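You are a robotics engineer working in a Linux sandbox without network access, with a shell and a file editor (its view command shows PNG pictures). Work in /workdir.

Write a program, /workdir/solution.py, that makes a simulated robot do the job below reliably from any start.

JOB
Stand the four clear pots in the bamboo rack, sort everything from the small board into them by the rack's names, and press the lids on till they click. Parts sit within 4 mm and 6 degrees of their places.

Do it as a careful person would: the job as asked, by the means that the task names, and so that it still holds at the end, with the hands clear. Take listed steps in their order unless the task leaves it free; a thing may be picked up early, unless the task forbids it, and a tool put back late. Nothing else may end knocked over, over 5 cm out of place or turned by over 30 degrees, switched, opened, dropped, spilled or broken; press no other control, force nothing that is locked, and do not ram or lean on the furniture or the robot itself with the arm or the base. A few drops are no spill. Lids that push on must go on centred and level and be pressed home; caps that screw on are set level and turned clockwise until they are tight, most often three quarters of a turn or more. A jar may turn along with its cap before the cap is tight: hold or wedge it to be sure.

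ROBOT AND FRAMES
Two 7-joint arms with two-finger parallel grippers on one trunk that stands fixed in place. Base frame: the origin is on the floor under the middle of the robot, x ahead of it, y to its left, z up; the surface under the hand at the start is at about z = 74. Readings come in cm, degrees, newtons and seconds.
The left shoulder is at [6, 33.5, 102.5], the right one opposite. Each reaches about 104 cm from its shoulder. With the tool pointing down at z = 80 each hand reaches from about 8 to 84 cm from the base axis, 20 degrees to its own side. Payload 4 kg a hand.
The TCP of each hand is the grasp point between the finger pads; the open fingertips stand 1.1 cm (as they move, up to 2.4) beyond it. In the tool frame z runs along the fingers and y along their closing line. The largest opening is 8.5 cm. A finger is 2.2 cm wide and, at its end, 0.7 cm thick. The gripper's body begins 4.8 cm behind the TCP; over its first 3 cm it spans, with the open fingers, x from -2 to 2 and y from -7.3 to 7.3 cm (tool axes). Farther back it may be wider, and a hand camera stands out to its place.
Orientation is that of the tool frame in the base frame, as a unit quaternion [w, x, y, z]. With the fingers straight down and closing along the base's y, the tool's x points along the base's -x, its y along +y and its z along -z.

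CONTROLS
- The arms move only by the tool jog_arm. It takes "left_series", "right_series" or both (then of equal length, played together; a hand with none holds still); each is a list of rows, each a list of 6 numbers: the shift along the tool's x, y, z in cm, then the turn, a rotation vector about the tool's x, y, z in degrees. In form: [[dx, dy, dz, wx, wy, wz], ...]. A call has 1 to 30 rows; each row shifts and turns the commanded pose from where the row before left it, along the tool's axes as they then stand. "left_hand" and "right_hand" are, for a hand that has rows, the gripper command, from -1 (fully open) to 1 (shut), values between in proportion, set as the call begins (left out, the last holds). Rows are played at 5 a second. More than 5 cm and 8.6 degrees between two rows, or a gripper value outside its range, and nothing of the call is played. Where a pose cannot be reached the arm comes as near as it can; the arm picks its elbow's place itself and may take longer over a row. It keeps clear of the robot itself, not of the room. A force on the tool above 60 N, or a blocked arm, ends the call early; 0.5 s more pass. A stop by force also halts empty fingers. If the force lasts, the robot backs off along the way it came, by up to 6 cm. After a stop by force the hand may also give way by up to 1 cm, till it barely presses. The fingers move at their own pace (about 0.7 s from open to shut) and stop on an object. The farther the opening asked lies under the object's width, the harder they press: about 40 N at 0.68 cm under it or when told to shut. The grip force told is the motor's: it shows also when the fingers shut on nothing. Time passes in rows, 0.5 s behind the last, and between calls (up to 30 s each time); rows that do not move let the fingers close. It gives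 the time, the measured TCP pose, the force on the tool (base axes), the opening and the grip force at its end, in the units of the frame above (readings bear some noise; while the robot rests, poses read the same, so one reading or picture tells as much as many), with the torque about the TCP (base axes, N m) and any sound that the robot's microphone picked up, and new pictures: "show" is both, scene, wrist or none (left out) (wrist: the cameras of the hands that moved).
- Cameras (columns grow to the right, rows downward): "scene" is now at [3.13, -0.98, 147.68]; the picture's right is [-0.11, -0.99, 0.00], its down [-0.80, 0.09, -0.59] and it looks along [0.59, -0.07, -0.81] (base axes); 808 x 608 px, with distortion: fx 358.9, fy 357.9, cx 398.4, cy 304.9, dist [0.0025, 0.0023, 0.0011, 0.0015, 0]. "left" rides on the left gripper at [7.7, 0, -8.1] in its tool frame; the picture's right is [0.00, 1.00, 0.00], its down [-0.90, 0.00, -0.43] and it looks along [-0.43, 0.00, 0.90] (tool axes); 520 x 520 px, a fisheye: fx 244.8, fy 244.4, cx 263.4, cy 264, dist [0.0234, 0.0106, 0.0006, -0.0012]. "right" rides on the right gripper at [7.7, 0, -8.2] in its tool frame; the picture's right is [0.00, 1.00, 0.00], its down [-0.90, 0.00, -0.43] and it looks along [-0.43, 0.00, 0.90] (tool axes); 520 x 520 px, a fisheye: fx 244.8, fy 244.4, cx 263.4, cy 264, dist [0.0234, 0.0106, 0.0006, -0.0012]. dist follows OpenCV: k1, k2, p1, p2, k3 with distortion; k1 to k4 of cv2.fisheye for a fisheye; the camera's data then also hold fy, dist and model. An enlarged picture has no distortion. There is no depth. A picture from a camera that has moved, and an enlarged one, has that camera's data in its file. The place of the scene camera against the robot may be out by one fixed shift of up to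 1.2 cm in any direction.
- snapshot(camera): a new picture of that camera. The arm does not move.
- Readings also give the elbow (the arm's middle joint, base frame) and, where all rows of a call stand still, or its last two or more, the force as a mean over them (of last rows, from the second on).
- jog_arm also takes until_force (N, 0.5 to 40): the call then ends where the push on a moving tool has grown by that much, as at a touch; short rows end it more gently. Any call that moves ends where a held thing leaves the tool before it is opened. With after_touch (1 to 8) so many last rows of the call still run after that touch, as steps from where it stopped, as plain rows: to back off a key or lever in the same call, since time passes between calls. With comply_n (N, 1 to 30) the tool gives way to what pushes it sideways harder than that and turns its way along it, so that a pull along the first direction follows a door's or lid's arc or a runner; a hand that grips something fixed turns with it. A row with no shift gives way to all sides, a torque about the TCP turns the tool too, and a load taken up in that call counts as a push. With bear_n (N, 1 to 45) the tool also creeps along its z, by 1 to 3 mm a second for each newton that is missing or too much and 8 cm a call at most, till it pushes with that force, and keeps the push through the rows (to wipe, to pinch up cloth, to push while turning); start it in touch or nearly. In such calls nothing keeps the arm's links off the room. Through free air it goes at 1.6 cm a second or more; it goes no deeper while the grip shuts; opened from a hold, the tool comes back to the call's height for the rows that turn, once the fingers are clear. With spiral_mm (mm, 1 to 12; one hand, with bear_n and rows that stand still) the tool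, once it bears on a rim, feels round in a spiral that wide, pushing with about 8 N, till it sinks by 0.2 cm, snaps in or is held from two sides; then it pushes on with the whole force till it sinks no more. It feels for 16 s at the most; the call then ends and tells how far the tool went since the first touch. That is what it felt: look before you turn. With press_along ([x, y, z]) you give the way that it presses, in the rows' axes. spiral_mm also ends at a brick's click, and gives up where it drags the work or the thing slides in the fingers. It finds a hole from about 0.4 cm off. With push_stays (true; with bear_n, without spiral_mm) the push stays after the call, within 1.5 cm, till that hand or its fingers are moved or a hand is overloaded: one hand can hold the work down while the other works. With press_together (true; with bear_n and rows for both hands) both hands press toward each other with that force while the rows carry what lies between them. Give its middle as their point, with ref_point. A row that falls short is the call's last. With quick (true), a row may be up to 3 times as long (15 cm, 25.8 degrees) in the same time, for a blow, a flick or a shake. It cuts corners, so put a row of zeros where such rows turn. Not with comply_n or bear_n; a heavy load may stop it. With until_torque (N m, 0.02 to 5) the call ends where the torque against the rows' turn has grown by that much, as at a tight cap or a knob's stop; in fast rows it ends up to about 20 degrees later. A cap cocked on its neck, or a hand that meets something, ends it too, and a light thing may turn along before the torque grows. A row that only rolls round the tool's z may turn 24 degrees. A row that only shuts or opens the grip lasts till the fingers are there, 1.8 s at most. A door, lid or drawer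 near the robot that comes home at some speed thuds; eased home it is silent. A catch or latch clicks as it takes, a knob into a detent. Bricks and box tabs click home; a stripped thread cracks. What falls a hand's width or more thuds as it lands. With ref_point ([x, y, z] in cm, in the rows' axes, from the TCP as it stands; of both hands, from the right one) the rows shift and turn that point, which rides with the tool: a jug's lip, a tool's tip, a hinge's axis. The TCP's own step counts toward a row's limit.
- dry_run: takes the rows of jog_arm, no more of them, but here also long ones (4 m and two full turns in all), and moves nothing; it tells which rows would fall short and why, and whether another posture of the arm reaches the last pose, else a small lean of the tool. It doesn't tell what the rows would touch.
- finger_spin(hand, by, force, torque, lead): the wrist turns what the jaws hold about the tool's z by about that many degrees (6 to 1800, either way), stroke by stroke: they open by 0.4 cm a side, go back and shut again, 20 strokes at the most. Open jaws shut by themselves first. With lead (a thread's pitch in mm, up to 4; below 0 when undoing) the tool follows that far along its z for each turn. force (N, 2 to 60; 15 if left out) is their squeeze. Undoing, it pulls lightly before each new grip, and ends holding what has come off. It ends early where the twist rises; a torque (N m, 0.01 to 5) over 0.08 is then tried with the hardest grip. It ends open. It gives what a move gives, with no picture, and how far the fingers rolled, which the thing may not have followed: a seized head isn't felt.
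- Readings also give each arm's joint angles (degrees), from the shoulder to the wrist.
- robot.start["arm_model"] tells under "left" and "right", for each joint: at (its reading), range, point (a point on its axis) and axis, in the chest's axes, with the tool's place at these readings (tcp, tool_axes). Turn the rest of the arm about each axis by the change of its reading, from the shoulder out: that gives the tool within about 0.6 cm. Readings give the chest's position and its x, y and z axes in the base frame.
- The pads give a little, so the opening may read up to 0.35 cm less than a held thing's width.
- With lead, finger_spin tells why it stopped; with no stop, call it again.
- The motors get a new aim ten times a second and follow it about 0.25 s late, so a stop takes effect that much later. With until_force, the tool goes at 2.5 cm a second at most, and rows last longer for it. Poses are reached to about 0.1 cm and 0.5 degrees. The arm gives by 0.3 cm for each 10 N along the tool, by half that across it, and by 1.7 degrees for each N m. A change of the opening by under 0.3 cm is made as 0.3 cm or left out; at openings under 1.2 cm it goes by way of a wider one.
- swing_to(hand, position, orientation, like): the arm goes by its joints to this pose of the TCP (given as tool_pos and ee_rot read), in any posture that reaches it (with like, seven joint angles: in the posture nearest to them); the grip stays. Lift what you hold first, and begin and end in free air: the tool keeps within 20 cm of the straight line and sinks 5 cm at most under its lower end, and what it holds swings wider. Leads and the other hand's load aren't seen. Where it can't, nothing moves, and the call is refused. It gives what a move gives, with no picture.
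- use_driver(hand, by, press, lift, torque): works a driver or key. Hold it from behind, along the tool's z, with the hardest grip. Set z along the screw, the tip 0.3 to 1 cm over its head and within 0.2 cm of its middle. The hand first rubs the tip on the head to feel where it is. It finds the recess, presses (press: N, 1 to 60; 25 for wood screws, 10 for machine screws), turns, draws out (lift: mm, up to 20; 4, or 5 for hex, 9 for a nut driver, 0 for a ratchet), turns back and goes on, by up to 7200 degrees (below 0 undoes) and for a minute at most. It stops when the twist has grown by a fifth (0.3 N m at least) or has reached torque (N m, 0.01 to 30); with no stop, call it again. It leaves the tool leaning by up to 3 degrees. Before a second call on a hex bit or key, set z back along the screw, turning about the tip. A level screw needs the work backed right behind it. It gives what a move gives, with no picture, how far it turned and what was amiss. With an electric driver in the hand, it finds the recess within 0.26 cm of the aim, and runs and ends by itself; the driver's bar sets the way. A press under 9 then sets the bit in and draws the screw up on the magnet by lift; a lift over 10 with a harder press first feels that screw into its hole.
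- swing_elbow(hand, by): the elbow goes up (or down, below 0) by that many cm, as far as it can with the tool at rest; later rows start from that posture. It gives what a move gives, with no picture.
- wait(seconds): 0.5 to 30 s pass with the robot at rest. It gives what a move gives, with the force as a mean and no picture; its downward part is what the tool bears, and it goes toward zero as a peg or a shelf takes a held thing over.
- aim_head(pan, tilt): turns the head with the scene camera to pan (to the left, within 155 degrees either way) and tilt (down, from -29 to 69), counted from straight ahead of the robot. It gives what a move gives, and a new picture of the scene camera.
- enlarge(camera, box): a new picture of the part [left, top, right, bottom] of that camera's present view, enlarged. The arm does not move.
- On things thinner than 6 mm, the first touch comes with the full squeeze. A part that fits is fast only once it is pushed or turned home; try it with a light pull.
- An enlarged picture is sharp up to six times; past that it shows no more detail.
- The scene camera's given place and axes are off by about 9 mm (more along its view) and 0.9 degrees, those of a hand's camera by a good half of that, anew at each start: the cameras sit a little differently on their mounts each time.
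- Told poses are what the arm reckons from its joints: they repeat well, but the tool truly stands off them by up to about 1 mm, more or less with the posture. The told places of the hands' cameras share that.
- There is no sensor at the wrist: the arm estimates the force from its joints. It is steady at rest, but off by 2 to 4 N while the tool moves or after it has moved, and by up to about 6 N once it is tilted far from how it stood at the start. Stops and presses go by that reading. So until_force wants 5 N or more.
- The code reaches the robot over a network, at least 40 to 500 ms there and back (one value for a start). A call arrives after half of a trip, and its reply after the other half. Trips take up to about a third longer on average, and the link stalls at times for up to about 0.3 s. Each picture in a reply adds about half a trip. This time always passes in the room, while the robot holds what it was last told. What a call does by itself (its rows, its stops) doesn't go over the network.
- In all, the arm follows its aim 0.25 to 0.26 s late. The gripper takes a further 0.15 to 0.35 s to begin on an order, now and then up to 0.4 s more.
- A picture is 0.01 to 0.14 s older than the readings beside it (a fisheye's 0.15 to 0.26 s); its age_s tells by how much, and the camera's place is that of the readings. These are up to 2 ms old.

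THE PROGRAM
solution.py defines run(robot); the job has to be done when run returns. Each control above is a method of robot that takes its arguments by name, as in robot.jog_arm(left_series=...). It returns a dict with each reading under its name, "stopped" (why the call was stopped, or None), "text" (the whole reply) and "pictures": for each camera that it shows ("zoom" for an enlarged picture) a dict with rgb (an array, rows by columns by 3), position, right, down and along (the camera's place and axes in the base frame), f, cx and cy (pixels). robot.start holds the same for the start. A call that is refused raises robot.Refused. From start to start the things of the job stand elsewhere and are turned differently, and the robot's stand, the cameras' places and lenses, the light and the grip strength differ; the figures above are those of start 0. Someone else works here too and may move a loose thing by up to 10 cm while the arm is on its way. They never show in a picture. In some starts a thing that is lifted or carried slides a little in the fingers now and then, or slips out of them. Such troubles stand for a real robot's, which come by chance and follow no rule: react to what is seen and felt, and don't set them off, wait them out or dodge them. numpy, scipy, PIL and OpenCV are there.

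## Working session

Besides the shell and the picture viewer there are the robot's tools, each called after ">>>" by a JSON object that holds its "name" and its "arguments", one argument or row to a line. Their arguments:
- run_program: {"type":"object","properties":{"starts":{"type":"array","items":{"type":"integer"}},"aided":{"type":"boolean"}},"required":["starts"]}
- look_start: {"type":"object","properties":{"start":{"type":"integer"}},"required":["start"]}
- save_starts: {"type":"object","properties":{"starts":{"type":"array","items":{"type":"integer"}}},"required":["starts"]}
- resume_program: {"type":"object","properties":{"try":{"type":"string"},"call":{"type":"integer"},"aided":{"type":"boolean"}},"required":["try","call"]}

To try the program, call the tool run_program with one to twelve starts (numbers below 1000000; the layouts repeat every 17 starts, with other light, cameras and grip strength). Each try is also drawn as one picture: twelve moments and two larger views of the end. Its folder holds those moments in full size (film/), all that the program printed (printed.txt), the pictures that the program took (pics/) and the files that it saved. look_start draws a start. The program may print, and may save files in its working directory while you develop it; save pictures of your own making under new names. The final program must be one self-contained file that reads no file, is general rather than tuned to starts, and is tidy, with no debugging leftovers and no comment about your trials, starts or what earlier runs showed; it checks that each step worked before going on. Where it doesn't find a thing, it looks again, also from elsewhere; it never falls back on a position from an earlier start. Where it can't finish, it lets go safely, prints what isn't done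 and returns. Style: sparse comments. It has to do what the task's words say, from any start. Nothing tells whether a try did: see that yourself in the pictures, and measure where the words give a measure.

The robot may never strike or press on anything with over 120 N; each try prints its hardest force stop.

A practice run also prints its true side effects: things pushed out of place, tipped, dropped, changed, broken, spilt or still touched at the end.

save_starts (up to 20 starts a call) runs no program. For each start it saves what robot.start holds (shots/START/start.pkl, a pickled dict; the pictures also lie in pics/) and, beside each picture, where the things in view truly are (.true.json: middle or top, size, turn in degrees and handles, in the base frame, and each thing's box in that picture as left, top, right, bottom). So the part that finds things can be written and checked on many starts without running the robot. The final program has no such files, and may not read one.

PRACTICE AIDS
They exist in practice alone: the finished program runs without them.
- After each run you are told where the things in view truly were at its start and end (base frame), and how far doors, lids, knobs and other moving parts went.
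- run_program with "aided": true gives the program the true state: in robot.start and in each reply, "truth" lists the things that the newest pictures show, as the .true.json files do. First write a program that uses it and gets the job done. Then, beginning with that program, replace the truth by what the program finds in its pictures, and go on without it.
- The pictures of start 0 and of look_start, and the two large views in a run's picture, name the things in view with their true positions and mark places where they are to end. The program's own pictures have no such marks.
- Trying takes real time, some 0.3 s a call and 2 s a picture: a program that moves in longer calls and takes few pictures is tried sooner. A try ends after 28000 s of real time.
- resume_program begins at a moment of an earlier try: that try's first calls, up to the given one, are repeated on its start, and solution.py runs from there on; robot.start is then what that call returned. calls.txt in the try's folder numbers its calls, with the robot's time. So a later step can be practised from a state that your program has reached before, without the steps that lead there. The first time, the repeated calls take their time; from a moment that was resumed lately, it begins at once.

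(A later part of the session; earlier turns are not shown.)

```bash
cd /workdir/dev/parts; cat 50_world.py 60_arm.py
```

```text
# ---------------------------------------------------------------- what is where

def box_distance(points, middle, half):
    excess = np.abs(points - middle) - half
    return norm(np.maximum(excess, 0), axis=-1) + np.minimum(excess.max(axis=-1), 0)


def distance_to(kind, local):
    """Signed distance from points in a thing's own frame to its surface."""
    x, y, z = np.moveaxis(local, -1, 0)
    profile = np.stack([np.hypot(x, y), z], axis=-1)
    if kind == "pot":
        radius = RIM_RADIUS + np.clip(z / RIM_HEIGHT, -1, 0) * (RIM_RADIUS - FOOT_RADIUS)
        return np.hypot(profile[..., 0] - radius, np.maximum(z, 0)) - RIM_THICKNESS / 2
    if kind == "lid":
        return np.minimum(box_distance(profile, 0, (LID_RADIUS, LID_THICKNESS)),
                          box_distance(profile, 0, (KNOB_RADIUS, KNOB_TOP)))
    if kind == "board":
        return box_distance(local, (0, 0, -BOARD_HEIGHT), (*BOARD_HALF, BOARD_HEIGHT))
    if kind == "rack":
        from_well = np.hypot(np.abs(x[..., None] - WELL_ALONG).min(axis=-1), y - WELL_BACK)
        hollow = np.minimum(WELL_RADIUS - from_well, z + RACK_HEIGHT - WELL_FLOOR - POT_FLOOR)
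        return np.maximum(box_distance(local, (0, 0, -RACK_HEIGHT), (*RACK_HALF, RACK_HEIGHT)), hollow)
    if kind == "sheet":
        c, s, _ = heading(SHEET_LEAN)
        faces = np.maximum(z * s - y * c, (y - SHEET_DEPTH) * c + z * s)
        beyond = np.stack([np.abs(x) - SHEET_HALF, faces, z - SHEET_HEIGHT])
        return norm(np.maximum(beyond, 0), axis=0) + np.minimum(beyond.max(axis=0), 0) - WIDE_BERTH
    rounding = min(HALF_SIZE[kind])
    return box_distance(local, 0, np.subtract(HALF_SIZE[kind], rounding)) - rounding


def spheres_of(kind):
    """Rows of x, y, z, radius that stand for a carried thing."""
    if kind == "pot":
        rings = [(RIM_RADIUS - 0.2, -0.2), (FOOT_RADIUS - 0.2, 0.4 - RIM_HEIGHT), (FOOT_RADIUS / 2, 0.4 - RIM_HEIGHT)]
        return np.vstack([np.c_[radius * ring(16) + z * UP, np.full(16, 0.4)] for radius, z in rings])
    if kind == "lid":
        return np.vstack([np.c_[radius * ring(16), np.full(16, PLUG_DEPTH)] for radius in (2, LID_RADIUS - PLUG_DEPTH)])
    length, width, radius = HALF_SIZE[kind]
    return np.unique([(x * (length - radius), y * (width - radius), 0, radius)
                      for x in (-1, -0.5, 0, 0.5, 1) for y in (-1, 1)], axis=0)


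def hull_of(kind):
    """Points round what a carried thing hides from a camera; a clear pot hides nothing."""
    if kind == "lid":
        return np.vstack([(LID_RADIUS + 0.15) * ring(36) + z * UP for z in (0, LID_THICKNESS)])
    return 1.1 * np.array(list(product((1, -1), repeat=3))) * HALF_SIZE.get(kind, 0)


def height_of(kind):
    """How far a thing's origin lies above what it stands on."""
    return {"pot": RIM_HEIGHT, "lid": PLUG_DEPTH}.get(kind) or HALF_SIZE[kind][2]


class World:
    def __init__(self):
        self.table, self.area = TABLE_GUESS, WORK_AREA
        self.rack = self.board = None
        self.sheets, self.things = [], []

    def all(self, *kinds):
        return [thing for thing in self.things if thing.kind in kinds]

    def lacks(self, kind):
        return len(self.all(kind)) < EXPECTED[kind]

    def is_new(self, thing):
        return not any(near(thing, other) for other in self.things)

    def seat(self, well, kind="pot"):
        """Where a pot's rim stands in this well, or a lid on that pot."""
        height = RIMS + RIM_THICKNESS / 2 * (kind == "lid")
        return at_height(self.rack.pose @ [WELL_ALONG[well], WELL_BACK, 0], self.table + height)

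    def well_at(self, p, within):
        return next((well for well in WELLS if flat_distance(p, self.seat(well)) < within), None)

    def well_of(self, thing):
        """The well that a pot stands in, or whose pot holds a piece or bears a lid."""
        if thing.kind in WANTED:
            return None if self.piled(thing) else self.well_at(thing.p, FOOT_RADIUS)
        upright = thing.pose.tilt < 5 and abs(thing.p[2] - self.seat(0, thing.kind)[2]) < 0.6
        return self.well_at(thing.p, 0.6) if upright else None

    def piled(self, piece):
        """Whether an onion lies on others in a pot, too high for the lid."""
        top = piece.p[2] + height_of(piece.kind)
        in_pot = self.well_at(piece.p, FOOT_RADIUS) is not None
        return piece.kind == "onion" and in_pot and top > self.seat(0, "lid")[2] - PLUG_DEPTH / 2

    def behind_pot(self, view, piece):
        wells = [self.well_at(view.onto(piece.p, self.table + z), RIM_RADIUS + 0.5) for z in (RACK_HEIGHT, RIM_HEIGHT)]
        return any(self.at(well, "pot") for well in wells)

    def at(self, well, *kinds):
        return [thing for thing in self.all(*kinds) if well is not None and self.well_of(thing) == well]

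    def levels(self):
        return [self.table + z for z in (WELL_FLOOR + POT_FLOOR, RACK_HEIGHT, BOARD_HEIGHT, 0)]

    def ground(self, p):
        floor, rack, board, table = self.levels()
        if self.well_at(p, WELL_RADIUS) is not None:
            return floor
        for thing, half, level in (self.rack, RACK_HALF, rack), (self.board, BOARD_HALF, board):
            if thing and box(*half)(*(thing.pose.inverse() @ p)[:2]):
                return level
        return table

    def bears(self, level, p, reach):
        return max(self.ground(p + reach * way) for way in ring(12)) == level

    def rest(self, view, piece):
        """Slide a piece along its line of sight till it lies on something; seen close by, on the nearest level."""
        length, _, height = HALF_SIZE[piece.kind]
        if self.piled(piece):
            return piece
        doubt = 0.5 if view.fisheye else 0
        levels = [level for level in self.levels() if self.bears(level, view.onto(piece.p, level + height), doubt)]
        if view.fisheye:
            levels.sort(key=lambda level: abs(level + height - piece.p[2]))
        level = next(iter(levels), self.table)
        p = view.onto(piece.p, level + height)
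        ends = [self.ground(p + side * (length - 0.8) * piece.pose.R[:, 0]) for side in (1, -1)]
        if level == self.table and piece.kind != "onion" and max(ends) > level:
            p = view.onto(p, (level + max(ends)) / 2 + height)
        piece.pose = Pose(p, piece.pose.R)
        return piece

    def filled_rack(self):
        """The rack with what shows uppermost at each well."""
        parts = []
        for well, along in enumerate(WELL_ALONG):
            top = self.at(well, "lid") or self.at(well, "pot")
            parts.append(Thing(top[0].kind, Pose(self.rack.pose.inverse() @ top[0].p)) if top
                         else Thing("well", Pose(np.array([along, WELL_BACK, -WELL_BEVEL]))))
        return replace(self.rack, parts=tuple(parts))

    def move_rack(self, pose):
        for thing in self.things:
            if self.well_at(thing.p, FOOT_RADIUS) is not None:
                thing.pose = pose @ self.rack.pose.inverse() @ thing.pose
        self.rack = Thing("rack", pose)

    def gaps(self, spheres, without=()):
        """The least gap to the wall and to each thing nearby, for each set of spheres."""
        points, radii = spheres[..., :3], spheres[..., 3]
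        gaps = [(points[..., 1] - self.area[1][0] - WIDE_BERTH - radii).min(axis=-1)]
        low = points[..., :2][points[..., 2] - radii < self.table + 12]
        for thing in [self.rack, self.board, *self.sheets, *self.things]:
            if thing is None or thing in without:
                continue
            if thing.kind in ("rack", "board", "sheet") or (np.abs(low - thing.p[:2]).max(axis=1) < 11).any():
                give = 0.5 if thing.kind in WANTED and self.well_of(thing) is not None else 0
                gaps.append((distance_to(thing.kind, thing.pose.inverse() @ points) - radii).min(axis=-1) + give)
        return np.stack(gaps, axis=-1)

    def crowding(self, spheres, without=()):
        """A cost for passing close to things; infinite for touching one."""
        gaps = self.gaps(spheres, without)
        clear = (gaps.min(axis=-1) > 0.1) & ((spheres[..., 2] - spheres[..., 3]).min(axis=-1) > self.table + 0.1)
        return np.where(clear, 2 * np.sum(np.maximum(1 - gaps / 0.7, 0) ** 2, axis=-1), np.inf)


# ---------------------------------------------------------------- arms

class Link:
    """Calls the robot and keeps its newest readings."""

    def __init__(self, robot):
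        self.robot, self.readings, self.snapped = robot, robot.start, False

    def __call__(self, control, **arguments):
        try:
            reply = getattr(self.robot, control)(**arguments)
        except self.robot.Refused as refusal:
            raise Setback(f"{control} was refused: {refusal}") from refusal
        if "left_tool_pos" in reply:
            self.readings = reply
        self.snapped |= any(word in str(reply.get("heard")) for word in ("snap", "click"))
        return reply


class Chain:
    """An arm's joints, to foresee where it goes on a path."""

    def __init__(self, model, chest):
        self.zero, self.limits = np.array(model["at"], float), np.array(model["range"], float)
        self.points, self.axes = chest @ model["point"], unit(np.array(model["axis"], float)) @ chest.R.T
        self.tool = chest @ Pose(np.array(model["tcp"], float), np.array(model["tool_axes"], float).T)

    def forward(self, angles):
        motion, points, axes = Pose(np.zeros(3)), [], []
        for point, axis, angle in zip(self.points, self.axes, angles - self.zero):
            points.append(motion @ point)
            axes.append(motion.R @ axis)
            R = turn(axis * angle)
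            motion = motion @ Pose(point - R @ point, R)
        return motion @ self.tool, np.array(points), np.array(axes)

    def follow(self, angles, poses):
        """The joint angles at the end and spheres for the links all along, or None near a limit."""
        allowed = np.minimum(JOINT_MARGIN, self.room(angles) - 2)
        links = []
        for pose in poses:
            for _ in range(2):
                tool, points, axes = self.forward(angles)
                slopes = np.vstack([np.cross(axes, tool.p - points).T / 30, axes.T])
                miss = np.r_[np.degrees(pose.p - tool.p) / 30, turn_vector(pose.R @ tool.R.T)]
                angles = angles + slopes.T @ np.linalg.solve(slopes @ slopes.T + 1e-4 * np.eye(6), miss)
            if norm(miss) > 2 or (self.room(angles) < allowed).any():
                return None
            shoulder, elbow, wrist = points[1::2]
            links.append(np.vstack([np.linspace(shoulder, elbow, 6)[2:], np.linspace(elbow, wrist, 6)[1:]]))
        return angles, np.dstack([links, np.full((len(links), 9), LINK_RADIUS)])

    def room(self, angles):
        return np.minimum(angles - self.limits[:, 0], self.limits[:, 1] - angles)


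def finger_spheres(opening, closed):
    """Rows of x, y, z, radius in the tool frame, for fingers on their way between two openings."""
    inner, tip = opening / 2, fingertip(closed)
    finger = [(x, inner + 0.35, tip - 0.35, 0.35) for x in (-0.8, 0, 0.8)]
    finger += [(x, inner + 0.65, tip - z, 0.65) for x in (-0.5, 0.5) for z in (1.3, 2.1, 2.9, 3.6)]
    return np.vstack([finger, np.multiply(finger, (1, -1, 1, 1))])


def hand_spheres(opening, closed, load=None):
    inner, tip = opening / 2, fingertip(closed)
    knuckle = [(x, inner + y, tip - z, r) for x in (-0.5, 0.5) for y, z, r in ((0.9, 4.8, 0.9), (2.1, 5.2, 1.15))]
    knuckle += [(0, inner / 2 + 3.7, -5.3, 1.9), (0, 5.2, -7.6, 2.1)]
    body = [(0, 0, -8.2, 4.0), (0, 0, -11.5, 4.3), (8.5, 0, -10, 3), (-4.5, 0, -11, 2.7),
            (5, 2.5, -15, 3), (5, -2.5, -15, 3), (0, 0, -16, 4.5), (0, 0, -21, 4.5), (0, 0, -26, 5.5)]
    hand = [finger_spheres(opening, closed), knuckle, np.multiply(knuckle, (1, -1, 1, 1)), body]
    return np.vstack(hand + ([load.spheres] if load else []))


def carried(poses, spheres):
    points = spheres[..., :3] @ np.array([pose.R.T for pose in poses]) + np.array([pose.p for pose in poses])[:, None]
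    return np.dstack([points, np.broadcast_to(spheres[..., 3], points.shape[:2])])


@dataclass
class Load:
    thing: Thing
    grip: Pose
    width: float

    @staticmethod
    def of(thing, grasp):
        grip = grasp.pose.inverse() @ thing.pose
        return Load(thing, Pose(grip.p * (1, thing.kind == "pot", 1), grip.R), grasp.width)

    @property
    def release(self):
        return min(self.width + (0.8 if self.thing.kind in WANTED else 1.6), FULL_OPENING)

    @property
    def spheres(self):
        spheres = spheres_of(self.thing.kind)
        return np.c_[self.grip @ spheres[:, :3], spheres[:, 3]]


class Arm:
    def __init__(self, link, hand):
        start = link.readings
        self.link, self.hand, self.side = link, hand, SIDE[hand]
        chest = Pose(np.array(start["chest position"]), np.array(start["chest axes"]).T)
        self.chain = Chain(start["arm_model"][hand], chest)
        self.shoulder = self.chain.points[1]
        self.home = Pose(np.array(HOME[hand][0], float), hand_turn(HOME[hand][1]))
        _, links = self.chain.follow(np.array(HOME[hand][2], float), [self.home])
        self.parked = np.vstack([carried([self.home], hand_spheres(FULL_OPENING, FULL_OPENING))[0], links[0]])
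        self.load, self.asked = None, FULL_OPENING

    def reading(self, name):
        return np.array(self.link.readings[f"{self.hand}_{name}"], float)

    @property
    def pose(self):
        return Pose(self.reading("tool_pos"), from_quaternion(self.reading("ee_rot")))

    @property
    def state(self):
        return self.pose, self.reading("joint angles")

    @property
    def width(self):
        return float(np.clip(self.reading("width"), 0, FULL_OPENING))

    def twist(self, pose):
        """The wrist's roll, counted from the one direction that it cannot pass."""
        return self.side * (yaw_and_lean(pose.R)[0] - bearing(pose.p - WRIST * pose.axis - self.shoulder)) % 360

    def effort(self, pose):
        stretch = max(norm(pose.p + rise * UP - WRIST * pose.axis - self.shoulder) for rise in (0, 5))
        twist = self.twist(pose)
        if stretch > 71.5 or not 20 < twist < 340:
            return np.inf
        return (max(stretch - 63, 0) / 6) ** 2 + (max(45 - twist, 0) / 25) ** 2 + ((twist - 110) / 200) ** 2

    def between(self, start, stops, step=3.0, spin=6.0):
        """Poses along straight legs; the hand turns about the vertical the way that its wrist allows."""
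        poses = []
        for a, b in zip([start, *stops], stops):
            (yaw, lean), (last_yaw, last_lean) = yaw_and_lean(a.R), yaw_and_lean(b.R)
            roll = self.side * (self.twist(b) - self.twist(a))
            swing = roll + wrap(last_yaw - yaw - roll)
            count = int(np.ceil(max(norm(b.p - a.p) / step, (abs(swing) + norm(last_lean - lean)) / spin)))
            poses += [Pose(a.p + t * (b.p - a.p), hand_turn(yaw + t * swing, *(lean + t * (last_lean - lean))))
                      for t in [*np.linspace(0, 1, count + 1)[1:], 1]]
        return poses

    def jog(self, rows, opening=None, **options):
        if opening is not None:
            self.asked = opening
            options[f"{self.hand}_hand"] = float(np.clip(1 - 2 * opening / FULL_OPENING, -1, 1))
        reply = self.link("jog_arm", **{f"{self.hand}_series": rows}, **options)
        if self.load and not self.holds():
            load, self.load = self.load, None
            self.jog([STILL] * 5, self.asked)
            if self.holds() and abs(self.width - load.width) < 0.4:
                self.load = load
                raise Setback(f"the {load.thing.kind} slid in the fingers")
            self.let_go(load.release)
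            raise Setback(f"the {load.thing.kind} slipped out of the fingers")
        return reply

    def holds(self):
        return self.width > max(self.asked + 0.04, 0.2) and self.reading("gripper_force") > 2

    def play(self, poses, opening=None, **options):
        """Run through the poses; tells why it stopped, if it did."""
        steps = [a.inverse() @ b for a, b in zip([self.pose, *poses], poses)]
        rows = [step.p.tolist() + turn_vector(step.R).tolist() for step in steps]
        for first in range(0, len(rows), 30):
            reply = self.jog(rows[first:first + 30], opening, **options)
            if reply["stopped"] or "out of reach" in reply["text"]:
                return reply["stopped"] or "out of reach"
            opening = None
        return None

    def go(self, stops, opening=None):
        pace = (3.0, 6.0) if self.load else (4.5, 8.0)
        trouble = self.play(self.between(self.pose, stops, *pace), opening)
        if not trouble and self.miss(stops[-1]) > 0.3:
            trouble = self.play(self.between(self.pose, stops[-1:]))
        if trouble or self.miss(stops[-1]) > 0.8:
            raise Setback(f"the {self.hand} hand did not arrive ({trouble})")

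    def miss(self, goal):
        return norm(self.pose.p - goal.p) + 0.1 * norm(turn_vector(goal.R @ self.pose.R.T))

    def feel(self, goal, force=6.0):
        """Go slowly till the goal or a touch; tells how far short of the goal it ended."""
        start = self.pose
        self.play(self.between(start, [goal], 0.5, 2.0), until_force=force)
        return float((goal.p - self.pose.p) @ unit(goal.p - start.p))

    def squeeze(self, width):
        """Grip gently. An opening only just under the width would be forced, so ask for clearly less."""
        for opening in width - GENTLE_GRIP - 0.4 * np.arange(2):
            self.jog([STILL] * 4, opening)
            if self.width > opening + 0.15 and self.reading("gripper_force") > 5:
                break

    def let_go(self, opening):
        self.load = None
        self.jog([STILL] * 4, opening)

    def swing(self, pose):
        self.link("swing_to", hand=self.hand, position=pose.p.tolist(), orientation=to_quaternion(pose.R),
                  like=HOME[self.hand][2])
```

```bash
cd /workdir/dev/parts; cat 75_eyes.py 40_find.py; cat ../devwrap.py
```

```text
# ---------------------------------------------------------------- looking

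class Eyes:
    """Keeps the world up to date from pictures."""

    def __init__(self, link, world):
        self.link, self.world = link, world
        self.mounts = {name: Mount() for name in ("scene", *HANDS)}
        self.dismissed = []

    def overview(self, pan):
        picture = self.link("aim_head", pan=pan, tilt=50)["pictures"]["scene"]
        whole, tiles = View(picture, Mount(), self.world.table), []
        for ys in (12, 54), (-26, 16), (-64, -22):
            corners = whole.project(list(product(WORK_AREA[0], ys, [self.world.table])))
            box = np.clip([corners.min(axis=0), corners.max(axis=0)], 0, whole.rgb.shape[1::-1])
            tiles.append(self.link("enlarge", camera="scene", box=box.astype(int).ravel().tolist())["pictures"]["zoom"])
        return View(stitch(tiles), self.mounts["scene"], self.world.table)

    def look(self, arm):
        picture = self.link("snapshot", camera=arm.hand)["pictures"][arm.hand]
        view = View(picture, self.mounts[arm.hand], self.world.table, arm.pose)
        view.hide_gripper(arm.width)
        return view

    def seek_rack(self):
        world = self.world
        for pan in 0, -15, 15:
            view = self.overview(pan)
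            rack = find_rack(view, find_table(view, world.table), world.table, world.rack)
            if rack:
                world.move_rack(rack)
                world.move_rack(fit(view, world.filled_rack(), sliding(0.2, 0.5)).pose)
                return view
        raise Setback("the rack is not in sight")

    def survey(self):
        world, view = self.world, self.seek_rack()
        world.area = area = find_table(view, world.table)
        world.board = find_board(view, area, world.table) or world.board
        world.sheets = world.sheets or find_sheets(view, ((world.rack.p[0] + 3, 100), (area[1][0], 85)), world.table)
        found = self.sight(view, area, EXPECTED)
        self.take_stock([thing for thing in found if not (thing.kind in WANTED and world.behind_pot(view, thing))])
        return view

    def dismiss(self, thing):
        self.world.things.remove(thing)
        self.dismissed.append(thing)

    def doubts(self, thing):
        return sum(near(thing, other) for other in self.dismissed)

    def take_stock(self, found):
        """What is at the wells is known from close by. Older or doubtful sightings count only while a kind is short."""
        world, earlier = self.world, self.world.things
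        world.things = [thing for thing in earlier if world.well_at(thing.p, FOOT_RADIUS) is not None]
        trusted, doubtful = ([thing for thing in found if self.doubts(thing) == count] for count in (0, 1))
        for thing in trusted + earlier + doubtful:
            if world.is_new(thing) and (thing in trusted or world.lacks(thing.kind)):
                world.things.append(thing)

    def sight(self, view, area, kinds, level=None):
        """The things of these kinds that a view shows in an area; pieces are sought near the level."""
        world, found = self.world, []
        for sheet in world.sheets:
            view.blank(sheet.pose @ [(x, z * np.tan(np.radians(SHEET_LEAN)), z)
                                     for x in (-SHEET_HALF, SHEET_HALF) for z in (1.5, SHEET_HEIGHT)])
        for kind, finder in ("pot", find_pots), ("lid", find_lids):
            if kind in kinds:
                found += [self.settle(view, thing) for thing in finder(view, area, world.table)]
        if any(kind in WANTED for kind in kinds):
            pieces = find_pieces(view, area, level or world.table + BOARD_HEIGHT / 2, world.things)
            found += [world.rest(view, piece) for piece in pieces]
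        return [thing for thing in found if thing.kind in kinds]

    def settle(self, view, thing):
        """Stand a pot or lid on the level below it, unless it lies askew."""
        world, free = self.world, fit_freely(view, thing, 0.2, 0.02, 2)
        levels = [world.seat(0, thing.kind)[2], *np.add(world.levels()[1:], height_of(thing.kind))]
        for level, ground in zip(levels, world.levels()):
            p = view.onto(free.pose.p, level)
            if world.bears(ground, p, 3.4):
                seen = fit_freely(view, Thing(thing.kind, Pose(p)), 0.3, 0.015, 0)
                if seen.support > 0.8 * free.support and norm(seen.pose.p - p) < 0.4 + 0.04 * norm(view.pose.p - p):
                    return Thing(thing.kind, Pose(view.onto(seen.pose.p, level)))
        return Thing(thing.kind, free.pose)

    def check_rack(self, view):
        seen = fit(view, self.world.filled_rack(), sliding(0.3, 0.6))
        if seen.support < SURE["rack"] * min(1, 4 * seen.shown):
            self.seek_rack()
            raise Setback("the rack is not where it was seen")
        self.world.move_rack(seen.pose)

    def locate(self, view, thing):
        """Update a thing from a close view, also if it has been moved; one that isn't there is forgotten."""
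        world = self.world
        guesses = [] if thing.kind in WANTED else [thing.pose]
        found = [self.settle(view, seen) for seen in confirmed(view, thing.kind, guesses)]
        found = found or self.sight(view, around(thing.p, 14), [thing.kind], thing.p[2] - height_of(thing.kind))
        found = [seen for seen in found if near(seen, thing) or world.is_new(seen)]
        if not found:
            self.dismiss(thing)
            raise Setback(f"the {thing.kind} is not where it was seen")
        thing.pose = min(found, key=lambda seen: flat_distance(seen.p, thing.p)).pose

    def check_grip(self, view, load):
        """Measure how a pot or lid hangs in the fingers."""
        pads = view.tool @ Pose(1.2 * UP)
        slack = (0.5, 0.1, 0.4, 3, 4, 2) if load.thing.kind == "pot" else (0.4, 0.08, 0.3, 0.7, 3, 0)
        parts = (Thing("foot", Pose(-RIM_HEIGHT * UP)),) if load.thing.kind == "pot" else ()
        seen = fit(view, Thing(load.thing.kind, view.tool @ load.grip, parts), slack, pads)
        if seen.support < 0.4:
            raise Setback(f"the {load.thing.kind} cannot be made out in the fingers")
        load.grip = view.tool.inverse() @ seen.pose

    def find_seat(self, view, well, load):
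        """Where the load has to go, measured in the picture that shows them both."""
        world = self.world
        view.blank(view.tool @ load.grip @ hull_of(load.thing.kind))
        self.check_rack(view)
        for pot in world.at(well, "pot"):
            seen = fit(view, pot, sliding(0.15))
            if seen.support > 0.4:
                return at_height(seen.pose.p, world.seat(well, load.thing.kind)[2])
        return world.seat(well, load.thing.kind)

    def inspect(self, view, well):
        """Note what shows in a pot, and return its kinds. What was put there and is hidden now stays noted."""
        world = self.world
        sighted = self.sight(view, around(world.seat(well), 7), WANTED, world.levels()[0])
        seen, noted = ([piece for piece in pieces if world.well_at(piece.p, FOOT_RADIUS) == well]
                       for pieces in (sighted, world.all(*WANTED)))
        for piece in seen:
            same = [other for other in noted if other.kind == piece.kind]
            if same:
                other = min(same, key=lambda other: flat_distance(other.p, piece.p))
                noted.remove(other)
                world.things.remove(other)
            if same or world.lacks(piece.kind):
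                world.things.append(piece)
        return [piece.kind for piece in seen]


# ---------------------------------------------------------------- finding things

SURE = {"pot": 0.55, "lid": 0.5, "onion": 0.58, "rack": 0.4}
# Lightness against the surroundings, redness and grain.
GREEN_TRAITS = {"jalapeno": (-0.35, -0.33, 0.014), "thyme": (-0.43, -0.11, 0.03), "scallion": (0.2, -0.29, 0.035)}
TRAIT_SPREAD = 0.15, 0.07, 0.01
# Places along a piece, and its half width there.
GREEN_SHAPES = {"jalapeno": ((-2.9, -2.4, -1.9, 0, 1.8, 2.9), (0.15, 0.3, 0.95, 1.05, 0.75, 0.25)),
                "thyme": ((-2.8, -1.6, -1.1, 0, 1.9, 2.8), (0.25, 0.25, 0.6, 1.0, 1.2, 0.6)),
                "scallion": ((-3.15, 3.15), (1.55, 1.55))}


class Colours:
    """Which materials the colours could be."""

    def __init__(self, rgb):
        red, self.light, blue = np.moveaxis(np.log(np.maximum(rgb, 0) + 0.04), -1, 0)
        self.red, self.blue = red, blue = red - self.light, blue - self.light
        self.wood = (red > 0.09) & (blue < -0.38)
        self.teal = (red < -0.35) & (blue > np.minimum(red + 0.1, -0.6))
        self.leaf = (red < 0.03 - 0.04 * (blue + 0.45)) & (blue < -0.42) & ~self.teal
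        self.paper = (self.light + 2 * (red - blue) > 0.3) & (blue > -0.33) & (red > -0.05)
        self.tan = (blue < -0.12) & (blue > -0.85) & (red > -0.1) & (red < 0.27)
        self.skin = self.tan & (red < np.minimum(0.05 - 0.3 * blue, 0.19))


def box(half_u, half_v, u0=0.0, v0=0.0):
    return lambda u, v: (np.abs(u - u0) < half_u) & (np.abs(v - v0) < half_v)


def frame(half_u, half_v, width, v0=0.0):
    return lambda u, v: box(half_u + width, half_v + width)(u, v - v0) & ~box(half_u, half_v)(u, v - v0)


def band(inner, outer):
    return lambda u, v: (np.hypot(u, v) >= inner) & (np.hypot(u, v) < outer)


def leafy(kind, grown=0.0):
    places, widths = GREEN_SHAPES[kind]
    return lambda u, v: (np.abs(v) < np.interp(u, places, widths) + grown) & (np.abs(u) < places[-1] + grown)


def matches(chart, layers, reach, least, spacing, yaws=(0,)):
    """Poses, best first, where the weighted means of (image, shape, weight) layers add up to enough."""
    x, y = chart.step * np.mgrid[-chart.cells(reach):chart.cells(reach) + 1, -chart.cells(reach):chart.cells(reach) + 1]
    scores = np.zeros((len(yaws),) + chart.points.shape[:2], np.float32)
    for score, yaw in zip(scores, yaws):
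        c, s, _ = heading(yaw)
        for image, shape, weight in layers:
            kernel = shape(c * x + s * y, c * y - s * x).astype(np.float32)
            kernel *= weight / kernel.sum()
            score += cv2.filter2D(image.astype(np.float32), -1, kernel, borderType=cv2.BORDER_CONSTANT)
    best, found = scores.max(axis=0), []
    for row, column in peaks(best, least, chart.cells(spacing / 2)):
        pose = Pose(chart.points[row, column], about_z(yaws[scores[:, row, column].argmax()]))
        if all(flat_distance(pose.p, other.p) > spacing for other in found):
            found.append(pose)
    return found


def find_table(view, z):
    """The part of the work area that is table top, which is bluer than floor and wall."""
    chart = Chart(WORK_AREA, z, 0.25)
    blue = np.where(view.shows(chart.points), Colours(blur(view.sample(chart.points), 1)).blue, -0.3)
    edges = []
    for profile in np.percentile(blue, 85, axis=1), np.percentile(blue[chart.cells(20):], 85, axis=0):
        rise = (profile[4:] - profile[:-4])[:chart.cells(24)] * (profile[4:][:chart.cells(24)] > -0.1)
        edges.append(rise.argmax() + 2 if rise.max() > 0.035 else 0)
    near, right, _ = chart.points[tuple(edges)]
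    return (near, WORK_AREA[0][1]), (right, WORK_AREA[1][1])


def find_sheets(view, area, z):
    """Instruction sheets that stand on the table, each by the middle of its bottom edge."""
    chart = Chart(area, z, 0.4)
    colours = Colours(blur(view.sample(chart.points), 0.5))
    warmth = np.where(colours.wood, 0, colours.red - colours.blue)
    warmer, lighter = (ndimage.correlate1d(image, [-1, 0, 0, 0, 1], axis=0) for image in (warmth, colours.light))
    edge = np.clip(warmer / 0.07, -1, 1) * (lighter > 0) * view.shows(chart.points)
    paper = np.clip(warmth / 0.1, 0, 1)
    layers = [(edge, box(SHEET_HALF, 0.6), 1),
              (paper, box(SHEET_HALF, 1, v0=1.2), 2), (paper, box(SHEET_HALF + 2, 1, v0=1.2), -2)]
    return [Thing("sheet", pose) for pose in matches(chart, layers, 24, 0.45, 36, np.arange(-116, -63, 1.0))]


def read_labels(view, rack):
    """The name in front of each well, by likeness to the names written out."""
    v, u = np.mgrid[0.85:-0.85:-0.05, -4.7:4.7:0.05]
    likeness = []
    for along in WELL_ALONG:
        light = view.sample(rack.pose @ np.dstack([u + along, v + STRIP_MIDDLE, 0 * u])).mean(axis=2)
        ink = 1 - light / blur(cv2.dilate(light, disc(12)), 8)
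        likeness.append([max(cv2.matchTemplate(ink, written(name, width), cv2.TM_CCOEFF_NORMED).max()
                             for width in np.arange(0.9, 1.2, 0.02)) for name in WANTED])
    wells, names = optimize.linear_sum_assignment(likeness, maximize=True)
    return {list(WANTED)[name]: int(well) for well, name in zip(wells, names)}


def written(name, letter_width):
    page = np.zeros((200, 1000), np.uint8)
    cv2.putText(page, name.upper(), (20, 150), cv2.FONT_HERSHEY_SIMPLEX, 4, 255, 12)
    x, y, width, height = cv2.boundingRect(page)
    size = min(176, int(20 * letter_width * len(name))), 24
    word = cv2.resize(page[y:y + height, x:x + width], size, interpolation=cv2.INTER_AREA)
    return blur(np.pad(word, ((2, 2), ((180 - size[0]) // 2,) * 2)), 2)


def find_rack(view, area, z, known):
    chart = Chart(area, z + RACK_HEIGHT, 0.5)
    colours = Colours(blur(view.sample(chart.points), 0.5))
    layers = [(colours.paper, box(*STRIP_HALF, v0=STRIP_MIDDLE), 0.4),
              (colours.wood, frame(*STRIP_HALF, 1, STRIP_MIDDLE), 0.7),
              (colours.wood, box(*RACK_HALF), 0.2), (colours.wood, frame(*RACK_HALF, 1.5), -0.3)]
    guesses = matches(chart, layers, 24, 0.3, 8, range(-180, 1, 2))[:4]
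    guesses += [Pose(at_height(known.p, chart.z), known.pose.R)] if known else []
    fits = [fit(view, Thing("rack", pose), sliding(0.7, 2)) for pose in guesses]
    best = max(fits, key=lambda seen: seen.support * seen.shown, default=None)
    return best.pose if best and best.support > SURE["rack"] else None


def find_board(view, area, z):
    chart = Chart(area, z + BOARD_HEIGHT, 0.5)
    wood = Colours(blur(view.sample(chart.points), 0.5)).wood
    layers = [(wood, box(*BOARD_HALF), 1), (wood, frame(*BOARD_HALF, 1.5), -1)]
    guesses = matches(chart, layers, 17, 0.55, 30, range(-90, 90, 3))
    fits = [fit(view, Thing("board", pose), sliding(0.5, 2)) for pose in guesses]
    return next((Thing("board", seen.pose) for seen in fits if seen.support > 0.3), None)


def find_pots(view, area, z):
    chart = Chart(area, z + RIM_HEIGHT + WELL_FLOOR / 2, 0.12)
    rgb = blur(view.sample(chart.points), 0.7)
    ridge = np.tanh(cv2.morphologyEx(rgb, cv2.MORPH_TOPHAT, disc(3)).max(axis=2) / (rgb.mean(axis=2) + 0.1) / 0.15)
    layers = [(ridge, band(RIM_RADIUS - 0.2, RIM_RADIUS + 0.2), 1), (ridge, band(RIM_RADIUS - 1, RIM_RADIUS + 1), -1)]
    return confirmed(view, "pot", matches(chart, layers, 5.5, 0.1, 6)[:8])


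def find_lids(view, area, z):
    guesses = []
    for height in PLUG_DEPTH, 3.5, RIMS + 0.5:
        chart = Chart(area, z + height, 0.25)
        teal = Colours(blur(view.sample(chart.points), 0.7)).teal
        layers = [(teal, band(0, LID_RADIUS - 0.2), 1), (teal, band(LID_RADIUS, LID_RADIUS + 1), -0.5)]
        guesses += matches(chart, layers, 6, 0.55, 6)
    return confirmed(view, "lid", guesses)


def confirmed(view, kind, guesses, whole=0.0):
    """The guesses whose outline shows, moved onto it, clearest first. whole: the share of all of it that must."""
    slack = (0.2, 0.03, 0) if kind == "onion" else (0.5, 0.03, 3)
    fits = [fit_freely(view, Thing(kind, pose), *slack) for pose in guesses]
    things = []
    for seen in sorted(fits, key=lambda seen: -seen.support):
        thing = Thing(kind, seen.pose)
        if seen.support > SURE[kind] and seen.shown > max(0.35, whole / seen.support) and is_apart(view, thing, things):
            things.append(thing)
    return things


def is_apart(view, thing, others):
    return not any(near(Thing(thing.kind, Pose(view.onto(thing.p, other.p[2]))), other) for other in others)


def find_pieces(view, area, z, known):
    greens = find_greens(view, area, z, known)
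    return greens + [onion for onion in find_onions(view, area, z)
                     if not any(covers(green, view.onto(onion.p, green.p[2]), 0.3) for green in greens)]


def find_onions(view, area, z):
    """Round outlines about a pale middle. One that lies high, or shows its tan root end, has to be clearer."""
    radius, likely, unlikely = HALF_SIZE["onion"][2], [], []
    for lift in (0, 1.4, 2.8) if view.fisheye else (0,):
        chart = Chart(area, z + lift + radius, 0.2)
        colours, roundness = Colours(blur(view.sample(chart.points), 0.7)), 0
        for way in ring(24):
            outward = unit(np.cross(view.pose.p - chart.points, way))
            inner, outer = (view.sample(chart.points + (radius + step) * outward) for step in (-0.15, 0.2))
            roundness += np.tanh(norm(inner - outer, axis=2) / (inner.mean(axis=2) + 0.1) / 0.3) / 24
        for guesses, tint in (unlikely if lift else likely, colours.skin), (unlikely, colours.tan):
            share = blur(tint & view.shows(chart.points), 4)
            cells = peaks(roundness * share * (share > 0.6), 0.35, chart.cells(0.8))
            guesses += [Pose(chart.points[cell]) for cell in cells[:16]]
    onions = confirmed(view, "onion", unlikely, 0.7)
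    return onions + [onion for onion in confirmed(view, "onion", likely) if is_apart(view, onion, onions)]


def find_greens(view, area, z, known):
    """Jalapenos, thyme and scallions, each with its x axis along its length."""
    coarse = Chart(area, z + 1.0, 0.3)
    leaf = Colours(view.sample(coarse.points)).leaf & view.shows(coarse.points)
    found = []
    for spot in matches(coarse, [(leaf, band(0, 1.2), 1)], 1.5, 0.45, 2):
        if not any(covers(piece, spot.p, 0.4) for piece in found):
            likely = [thing.kind for thing in known if flat_distance(thing.p, spot.p) < 3]
            found += shape_of_green(view, Chart(around(spot.p, 6.5), coarse.z, 0.13), found, likely)
    return found


def covers(piece, points, margin):
    local = piece.pose.inverse() @ points
    return box(*np.add(HALF_SIZE[piece.kind][:2], margin))(local[..., 0], local[..., 1])


def shape_of_green(view, chart, others, likely):
    """The piece in the middle of a chart, if there is one."""
    colours, spot = Colours(blur(view.sample(chart.points), 0.8)), chart.points.mean(axis=(0, 1))
    free, distance = view.shows(chart.points), norm(chart.points - spot, axis=2)
    for other in others:
        free &= ~covers(other, chart.points, 0.2)
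    leaf = colours.leaf & free
    surround = free & ~leaf & (np.abs(distance - 4.2) < 0.9)
    if surround.sum() < 60:
        return []
    lighter = colours.light - np.median(colours.light[surround])
    grain = np.minimum(np.abs(lighter - blur(lighter, 1.5)), 0.04)
    stalks = free & (lighter > 0.1) & (colours.blue < -0.08) & ~colours.wood
    ends = {"thyme": [(grain, box(0.6, 0.6, -2), 10)], "scallion": [(stalks & ~leaf, box(1.4, 1.5, -1.4), 0.4)]}
    readings = []
    for kind in GREEN_SHAPES:
        layers = [(leaf, leafy(kind), 1), (leaf, lambda u, v: leafy(kind, 0.7)(u, v) & ~leafy(kind)(u, v), -1)]
        layers += ends.get(kind, [])
        pieces = [Thing(kind, pose) for pose in matches(chart, layers, 4.2, 0.4, 3, range(0, 360, 5))]
        piece = next((piece for piece in pieces if covers(piece, spot, 0.5)), None)
        body = piece and leaf & covers(piece, chart.points, -0.2)
        if np.any(body):
            traits = [np.percentile(trait[body], at) for trait, at in ((lighter, 80), (colours.red, 30), (grain, 30))]
            unlike = norm(np.subtract(traits, GREEN_TRAITS[kind]) / TRAIT_SPREAD)
            readings.append((unlike - 2 * (kind in likely), piece))
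    return [piece for _, piece in sorted(readings, key=lambda reading: reading[0])[:1]]


# ======================= development wrapper (not part of the final program)
import pickle, time, traceback, functools
np.set_printoptions(precision=2, suppress=True, linewidth=200)
LOG, NOTES, SNAPS = [], [], []
def note(*a):
    NOTES.append(f'[{len(LOG)}] ' + ' '.join(str(x) for x in a))
def _d(x):
    if isinstance(x, Thing): return f'{x.kind}@{x.p}' + (f'tilt{x.pose.tilt:.0f}' if x.kind in ('pot', 'lid') else f'yaw{bearing(x.pose.R[:, 0]):.0f}')
    if isinstance(x, Pose):
        y, l = yaw_and_lean(x.R); return f'{x.p}y{y:.0f}' + (f'r{l[0]:.0f}p{l[1]:.0f}' if norm(l) > 1 else '')
    if isinstance(x, Option): return f'<c{x.cost:.1f} {_d(x.pose)} o{x.opening:.1f}>'
    if isinstance(x, Arm): return x.hand
    if isinstance(x, Load): return f'load({x.thing.kind} {x.grip.p})'
    if isinstance(x, (list, tuple)): return '(' + ', '.join(_d(y) for y in x) + ')'
    if isinstance(x, np.ndarray): return str(x) if x.size < 8 else '..'
    if isinstance(x, float): return f'{x:.2f}'
    if isinstance(x, View): return 'view'
    return str(x)
_call = Link.__call__
def _logged(self, control, **k):
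    entry = [control, k, None]; LOG.append(entry)
    r = _call(self, control, **k)
    entry[2] = {a: ({c: {x: y for x, y in p.items() if x != 'rgb'} for c, p in b.items()} if a == 'pictures' else b) for a, b in r.items()}
    if r.get('heard'): note('HEARD', r['heard'])
    if r.get('stopped') and 'until_force' not in k: note('STOPPED', r['stopped'][:150])
    if 'out of reach' in r['text']: note('REACH', [l for l in r['text'].split('\n') if 'out of reach' in l][0][:300])
    return r
Link.__call__ = _logged
def _true(link, kind, p):
    for n, k, r in LOG[::-1]:
        if r and r.get('pictures'):
            ts = [t for t in r.get('truth', []) if {'pot': t['name'] == 'prep pot', 'lid': 'pot lid' in t['name'], 'rack': 'rack' in t['name']}.get(kind, kind in t['name'])]
            if not ts: return ''
            t = min(ts, key=lambda t: flat_distance(t['centre'], p))
            return f"err{p[:2] - np.array(t['centre'][:2])} z{t['centre'][2]} t{t['tilt']}"
def _wrap(cls, name, after=None, snap=False):
    f = getattr(cls, name)
    @functools.wraps(f)
    def g(self, *a, **k):
        if snap:
            w = JOB.world
            SNAPS.append((len(LOG), name, pickle.dumps(dict(table=w.table, area=w.area, mounts={n: (m.error, m.gain) for n, m in JOB.eyes.mounts.items()},
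                things=[(t.kind, t.p, t.pose.R) for t in [w.rack, w.board, *w.sheets, *w.things] if t],
                args=[(x.kind, x.p, x.pose.R) if isinstance(x, Thing) else (x.thing.kind, x.grip.p, x.grip.R) if isinstance(x, Load) else x for x in a if not isinstance(x, (View, Arm, list))]))))
        before = _d([x for x in a if not isinstance(x, View)])
        try: out = f(self, *a, **k)
        except Setback as e:
            note(name, before, 'SETBACK', e); raise
        note(name, before, '->', _d(out) if out is not None else '', after(self, out, *a) if after else '')
        return out
    setattr(cls, name, g)
_arm = lambda s, o, *a: f"at {_d(s.pose)} w{s.width:.2f} gf{s.reading('gripper_force'):.0f} F{s.reading('wrist_force')} {'stop' if s.link.readings.get('stopped') else ''}"
_wrap(Arm, 'feel', _arm); _wrap(Arm, 'squeeze', _arm)
_wrap(Planner, 'choose', snap=True); _wrap(Job, 'carry', lambda s, o, arm, *a: _arm(arm, o) + f" j{arm.state[1].round()}")
_wrap(Eyes, 'survey', lambda s, o: f'table {s.world.table:.2f} ' + '; '.join(f'{_d(t)} {_true(s.link, t.kind, t.p)}' for t in [s.world.rack] + s.world.things), True)
_wrap(Eyes, 'locate', lambda s, o, v, t: f'{_d(t)} {_true(s.link, t.kind, t.p)}', True)
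_wrap(Eyes, 'check_grip', lambda s, o, v, l: f"{_d(Thing(l.thing.kind, v.tool @ l.grip))} {_true(s.link, l.thing.kind, (v.tool @ l.grip).p)}", True)
_wrap(Eyes, 'find_seat', lambda s, o, *a: f"rack {_true(s.link, 'rack', s.world.rack.p)} pot {_true(s.link, 'pot', o)}", True)
_wrap(Eyes, 'inspect', lambda s, o, v, w, *a: '; '.join(f'{_d(t)} {_true(s.link, t.kind, t.p)}' for t in s.world.at(w, *WANTED)), True)
_wrap(Job, 'learn_cameras', lambda s, o, *a: {n: m.error for n, m in s.eyes.mounts.items()})
_wrap(Job, 'do'); _wrap(Job, 'stand_pot'); _wrap(Job, 'sort_piece'); _wrap(Job, 'press_lid'); _wrap(Job, 'put_aside'); _wrap(Job, 'put_down'); _wrap(Job, 'search')
FAULTS = {}
def _faults(robot):
    """Planned faults: the n-th long carry of a kind is dropped part way; the rack's noted place is shifted."""
    rnd = np.random.default_rng(int(abs(robot.start['left_tool_pos'][0] * 1e4 + robot.start['right_tool_pos'][2] * 100)) + FAULT_SEED)
    for kind, n in FAULT_KINDS.items(): FAULTS[kind] = [int(rnd.integers(n)), rnd.uniform(0.05, 1.0), rnd]
_carry, _go = Job.carry, Arm.go
def _carry2(self, arm, spots):
    kind = arm.load.thing.kind; f = FAULTS.get(kind); g = FAULTS.get('rack')
    if g:
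        g[0] -= 1
        if g[0] == -1:
            d = heading(g[2].uniform(0, 360)) * g[2].uniform(3, 9); note('FAULT rack shifted', d)
            self.world.move_rack(self.world.rack.pose.shifted(d)); spots = spots + np.r_[d, 0]
    if f:
        f[0] -= 1
        if f[0] == -1:
            placing, stops = self.planner.delivery(arm, arm.state, arm.load, spots)
            poses = arm.between(arm.pose, stops); n = max(1, int(f[1] * len(poses)))
            arm.play(poses[:n]); note('FAULT drop', kind, _d(arm.pose), f'{n}/{len(poses)}')
            arm.link('jog_arm', **{f'{arm.hand}_series': [STILL] * 3, f'{arm.hand}_hand': 1 - 2 * (arm.width + 0.6) / 8.5})
            arm.jog([STILL] * 4, arm.asked)
    return _carry(self, arm, spots)
Job.carry = _carry2
FAULT_SEED, FAULT_KINDS = 0, {}
_init = Job.__init__
def _job(self, robot):
    global JOB; JOB = self; _faults(robot); _init(self, robot)
Job.__init__ = _job
_run = run
def run(robot):
    t0 = time.time()
    try: _run(robot)
    except Exception: print(traceback.format_exc()[-900:])
    finally:
        print(f"calls {len(LOG)} t={JOB.link.readings['t']} real {time.time() - t0:.0f}s cpu {time.process_time():.0f}s")
        if type(robot).__name__ != 'Replay':
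            open('notes.txt', 'w').write('\n'.join(NOTES) + '\n')
            pickle.dump(LOG, open('log.pkl', 'wb')); pickle.dump(SNAPS, open('snaps.pkl', 'wb'))
            pickle.dump({k: v for k, v in robot.start.items() if k != 'pictures'}, open('start.pkl', 'wb'))
```

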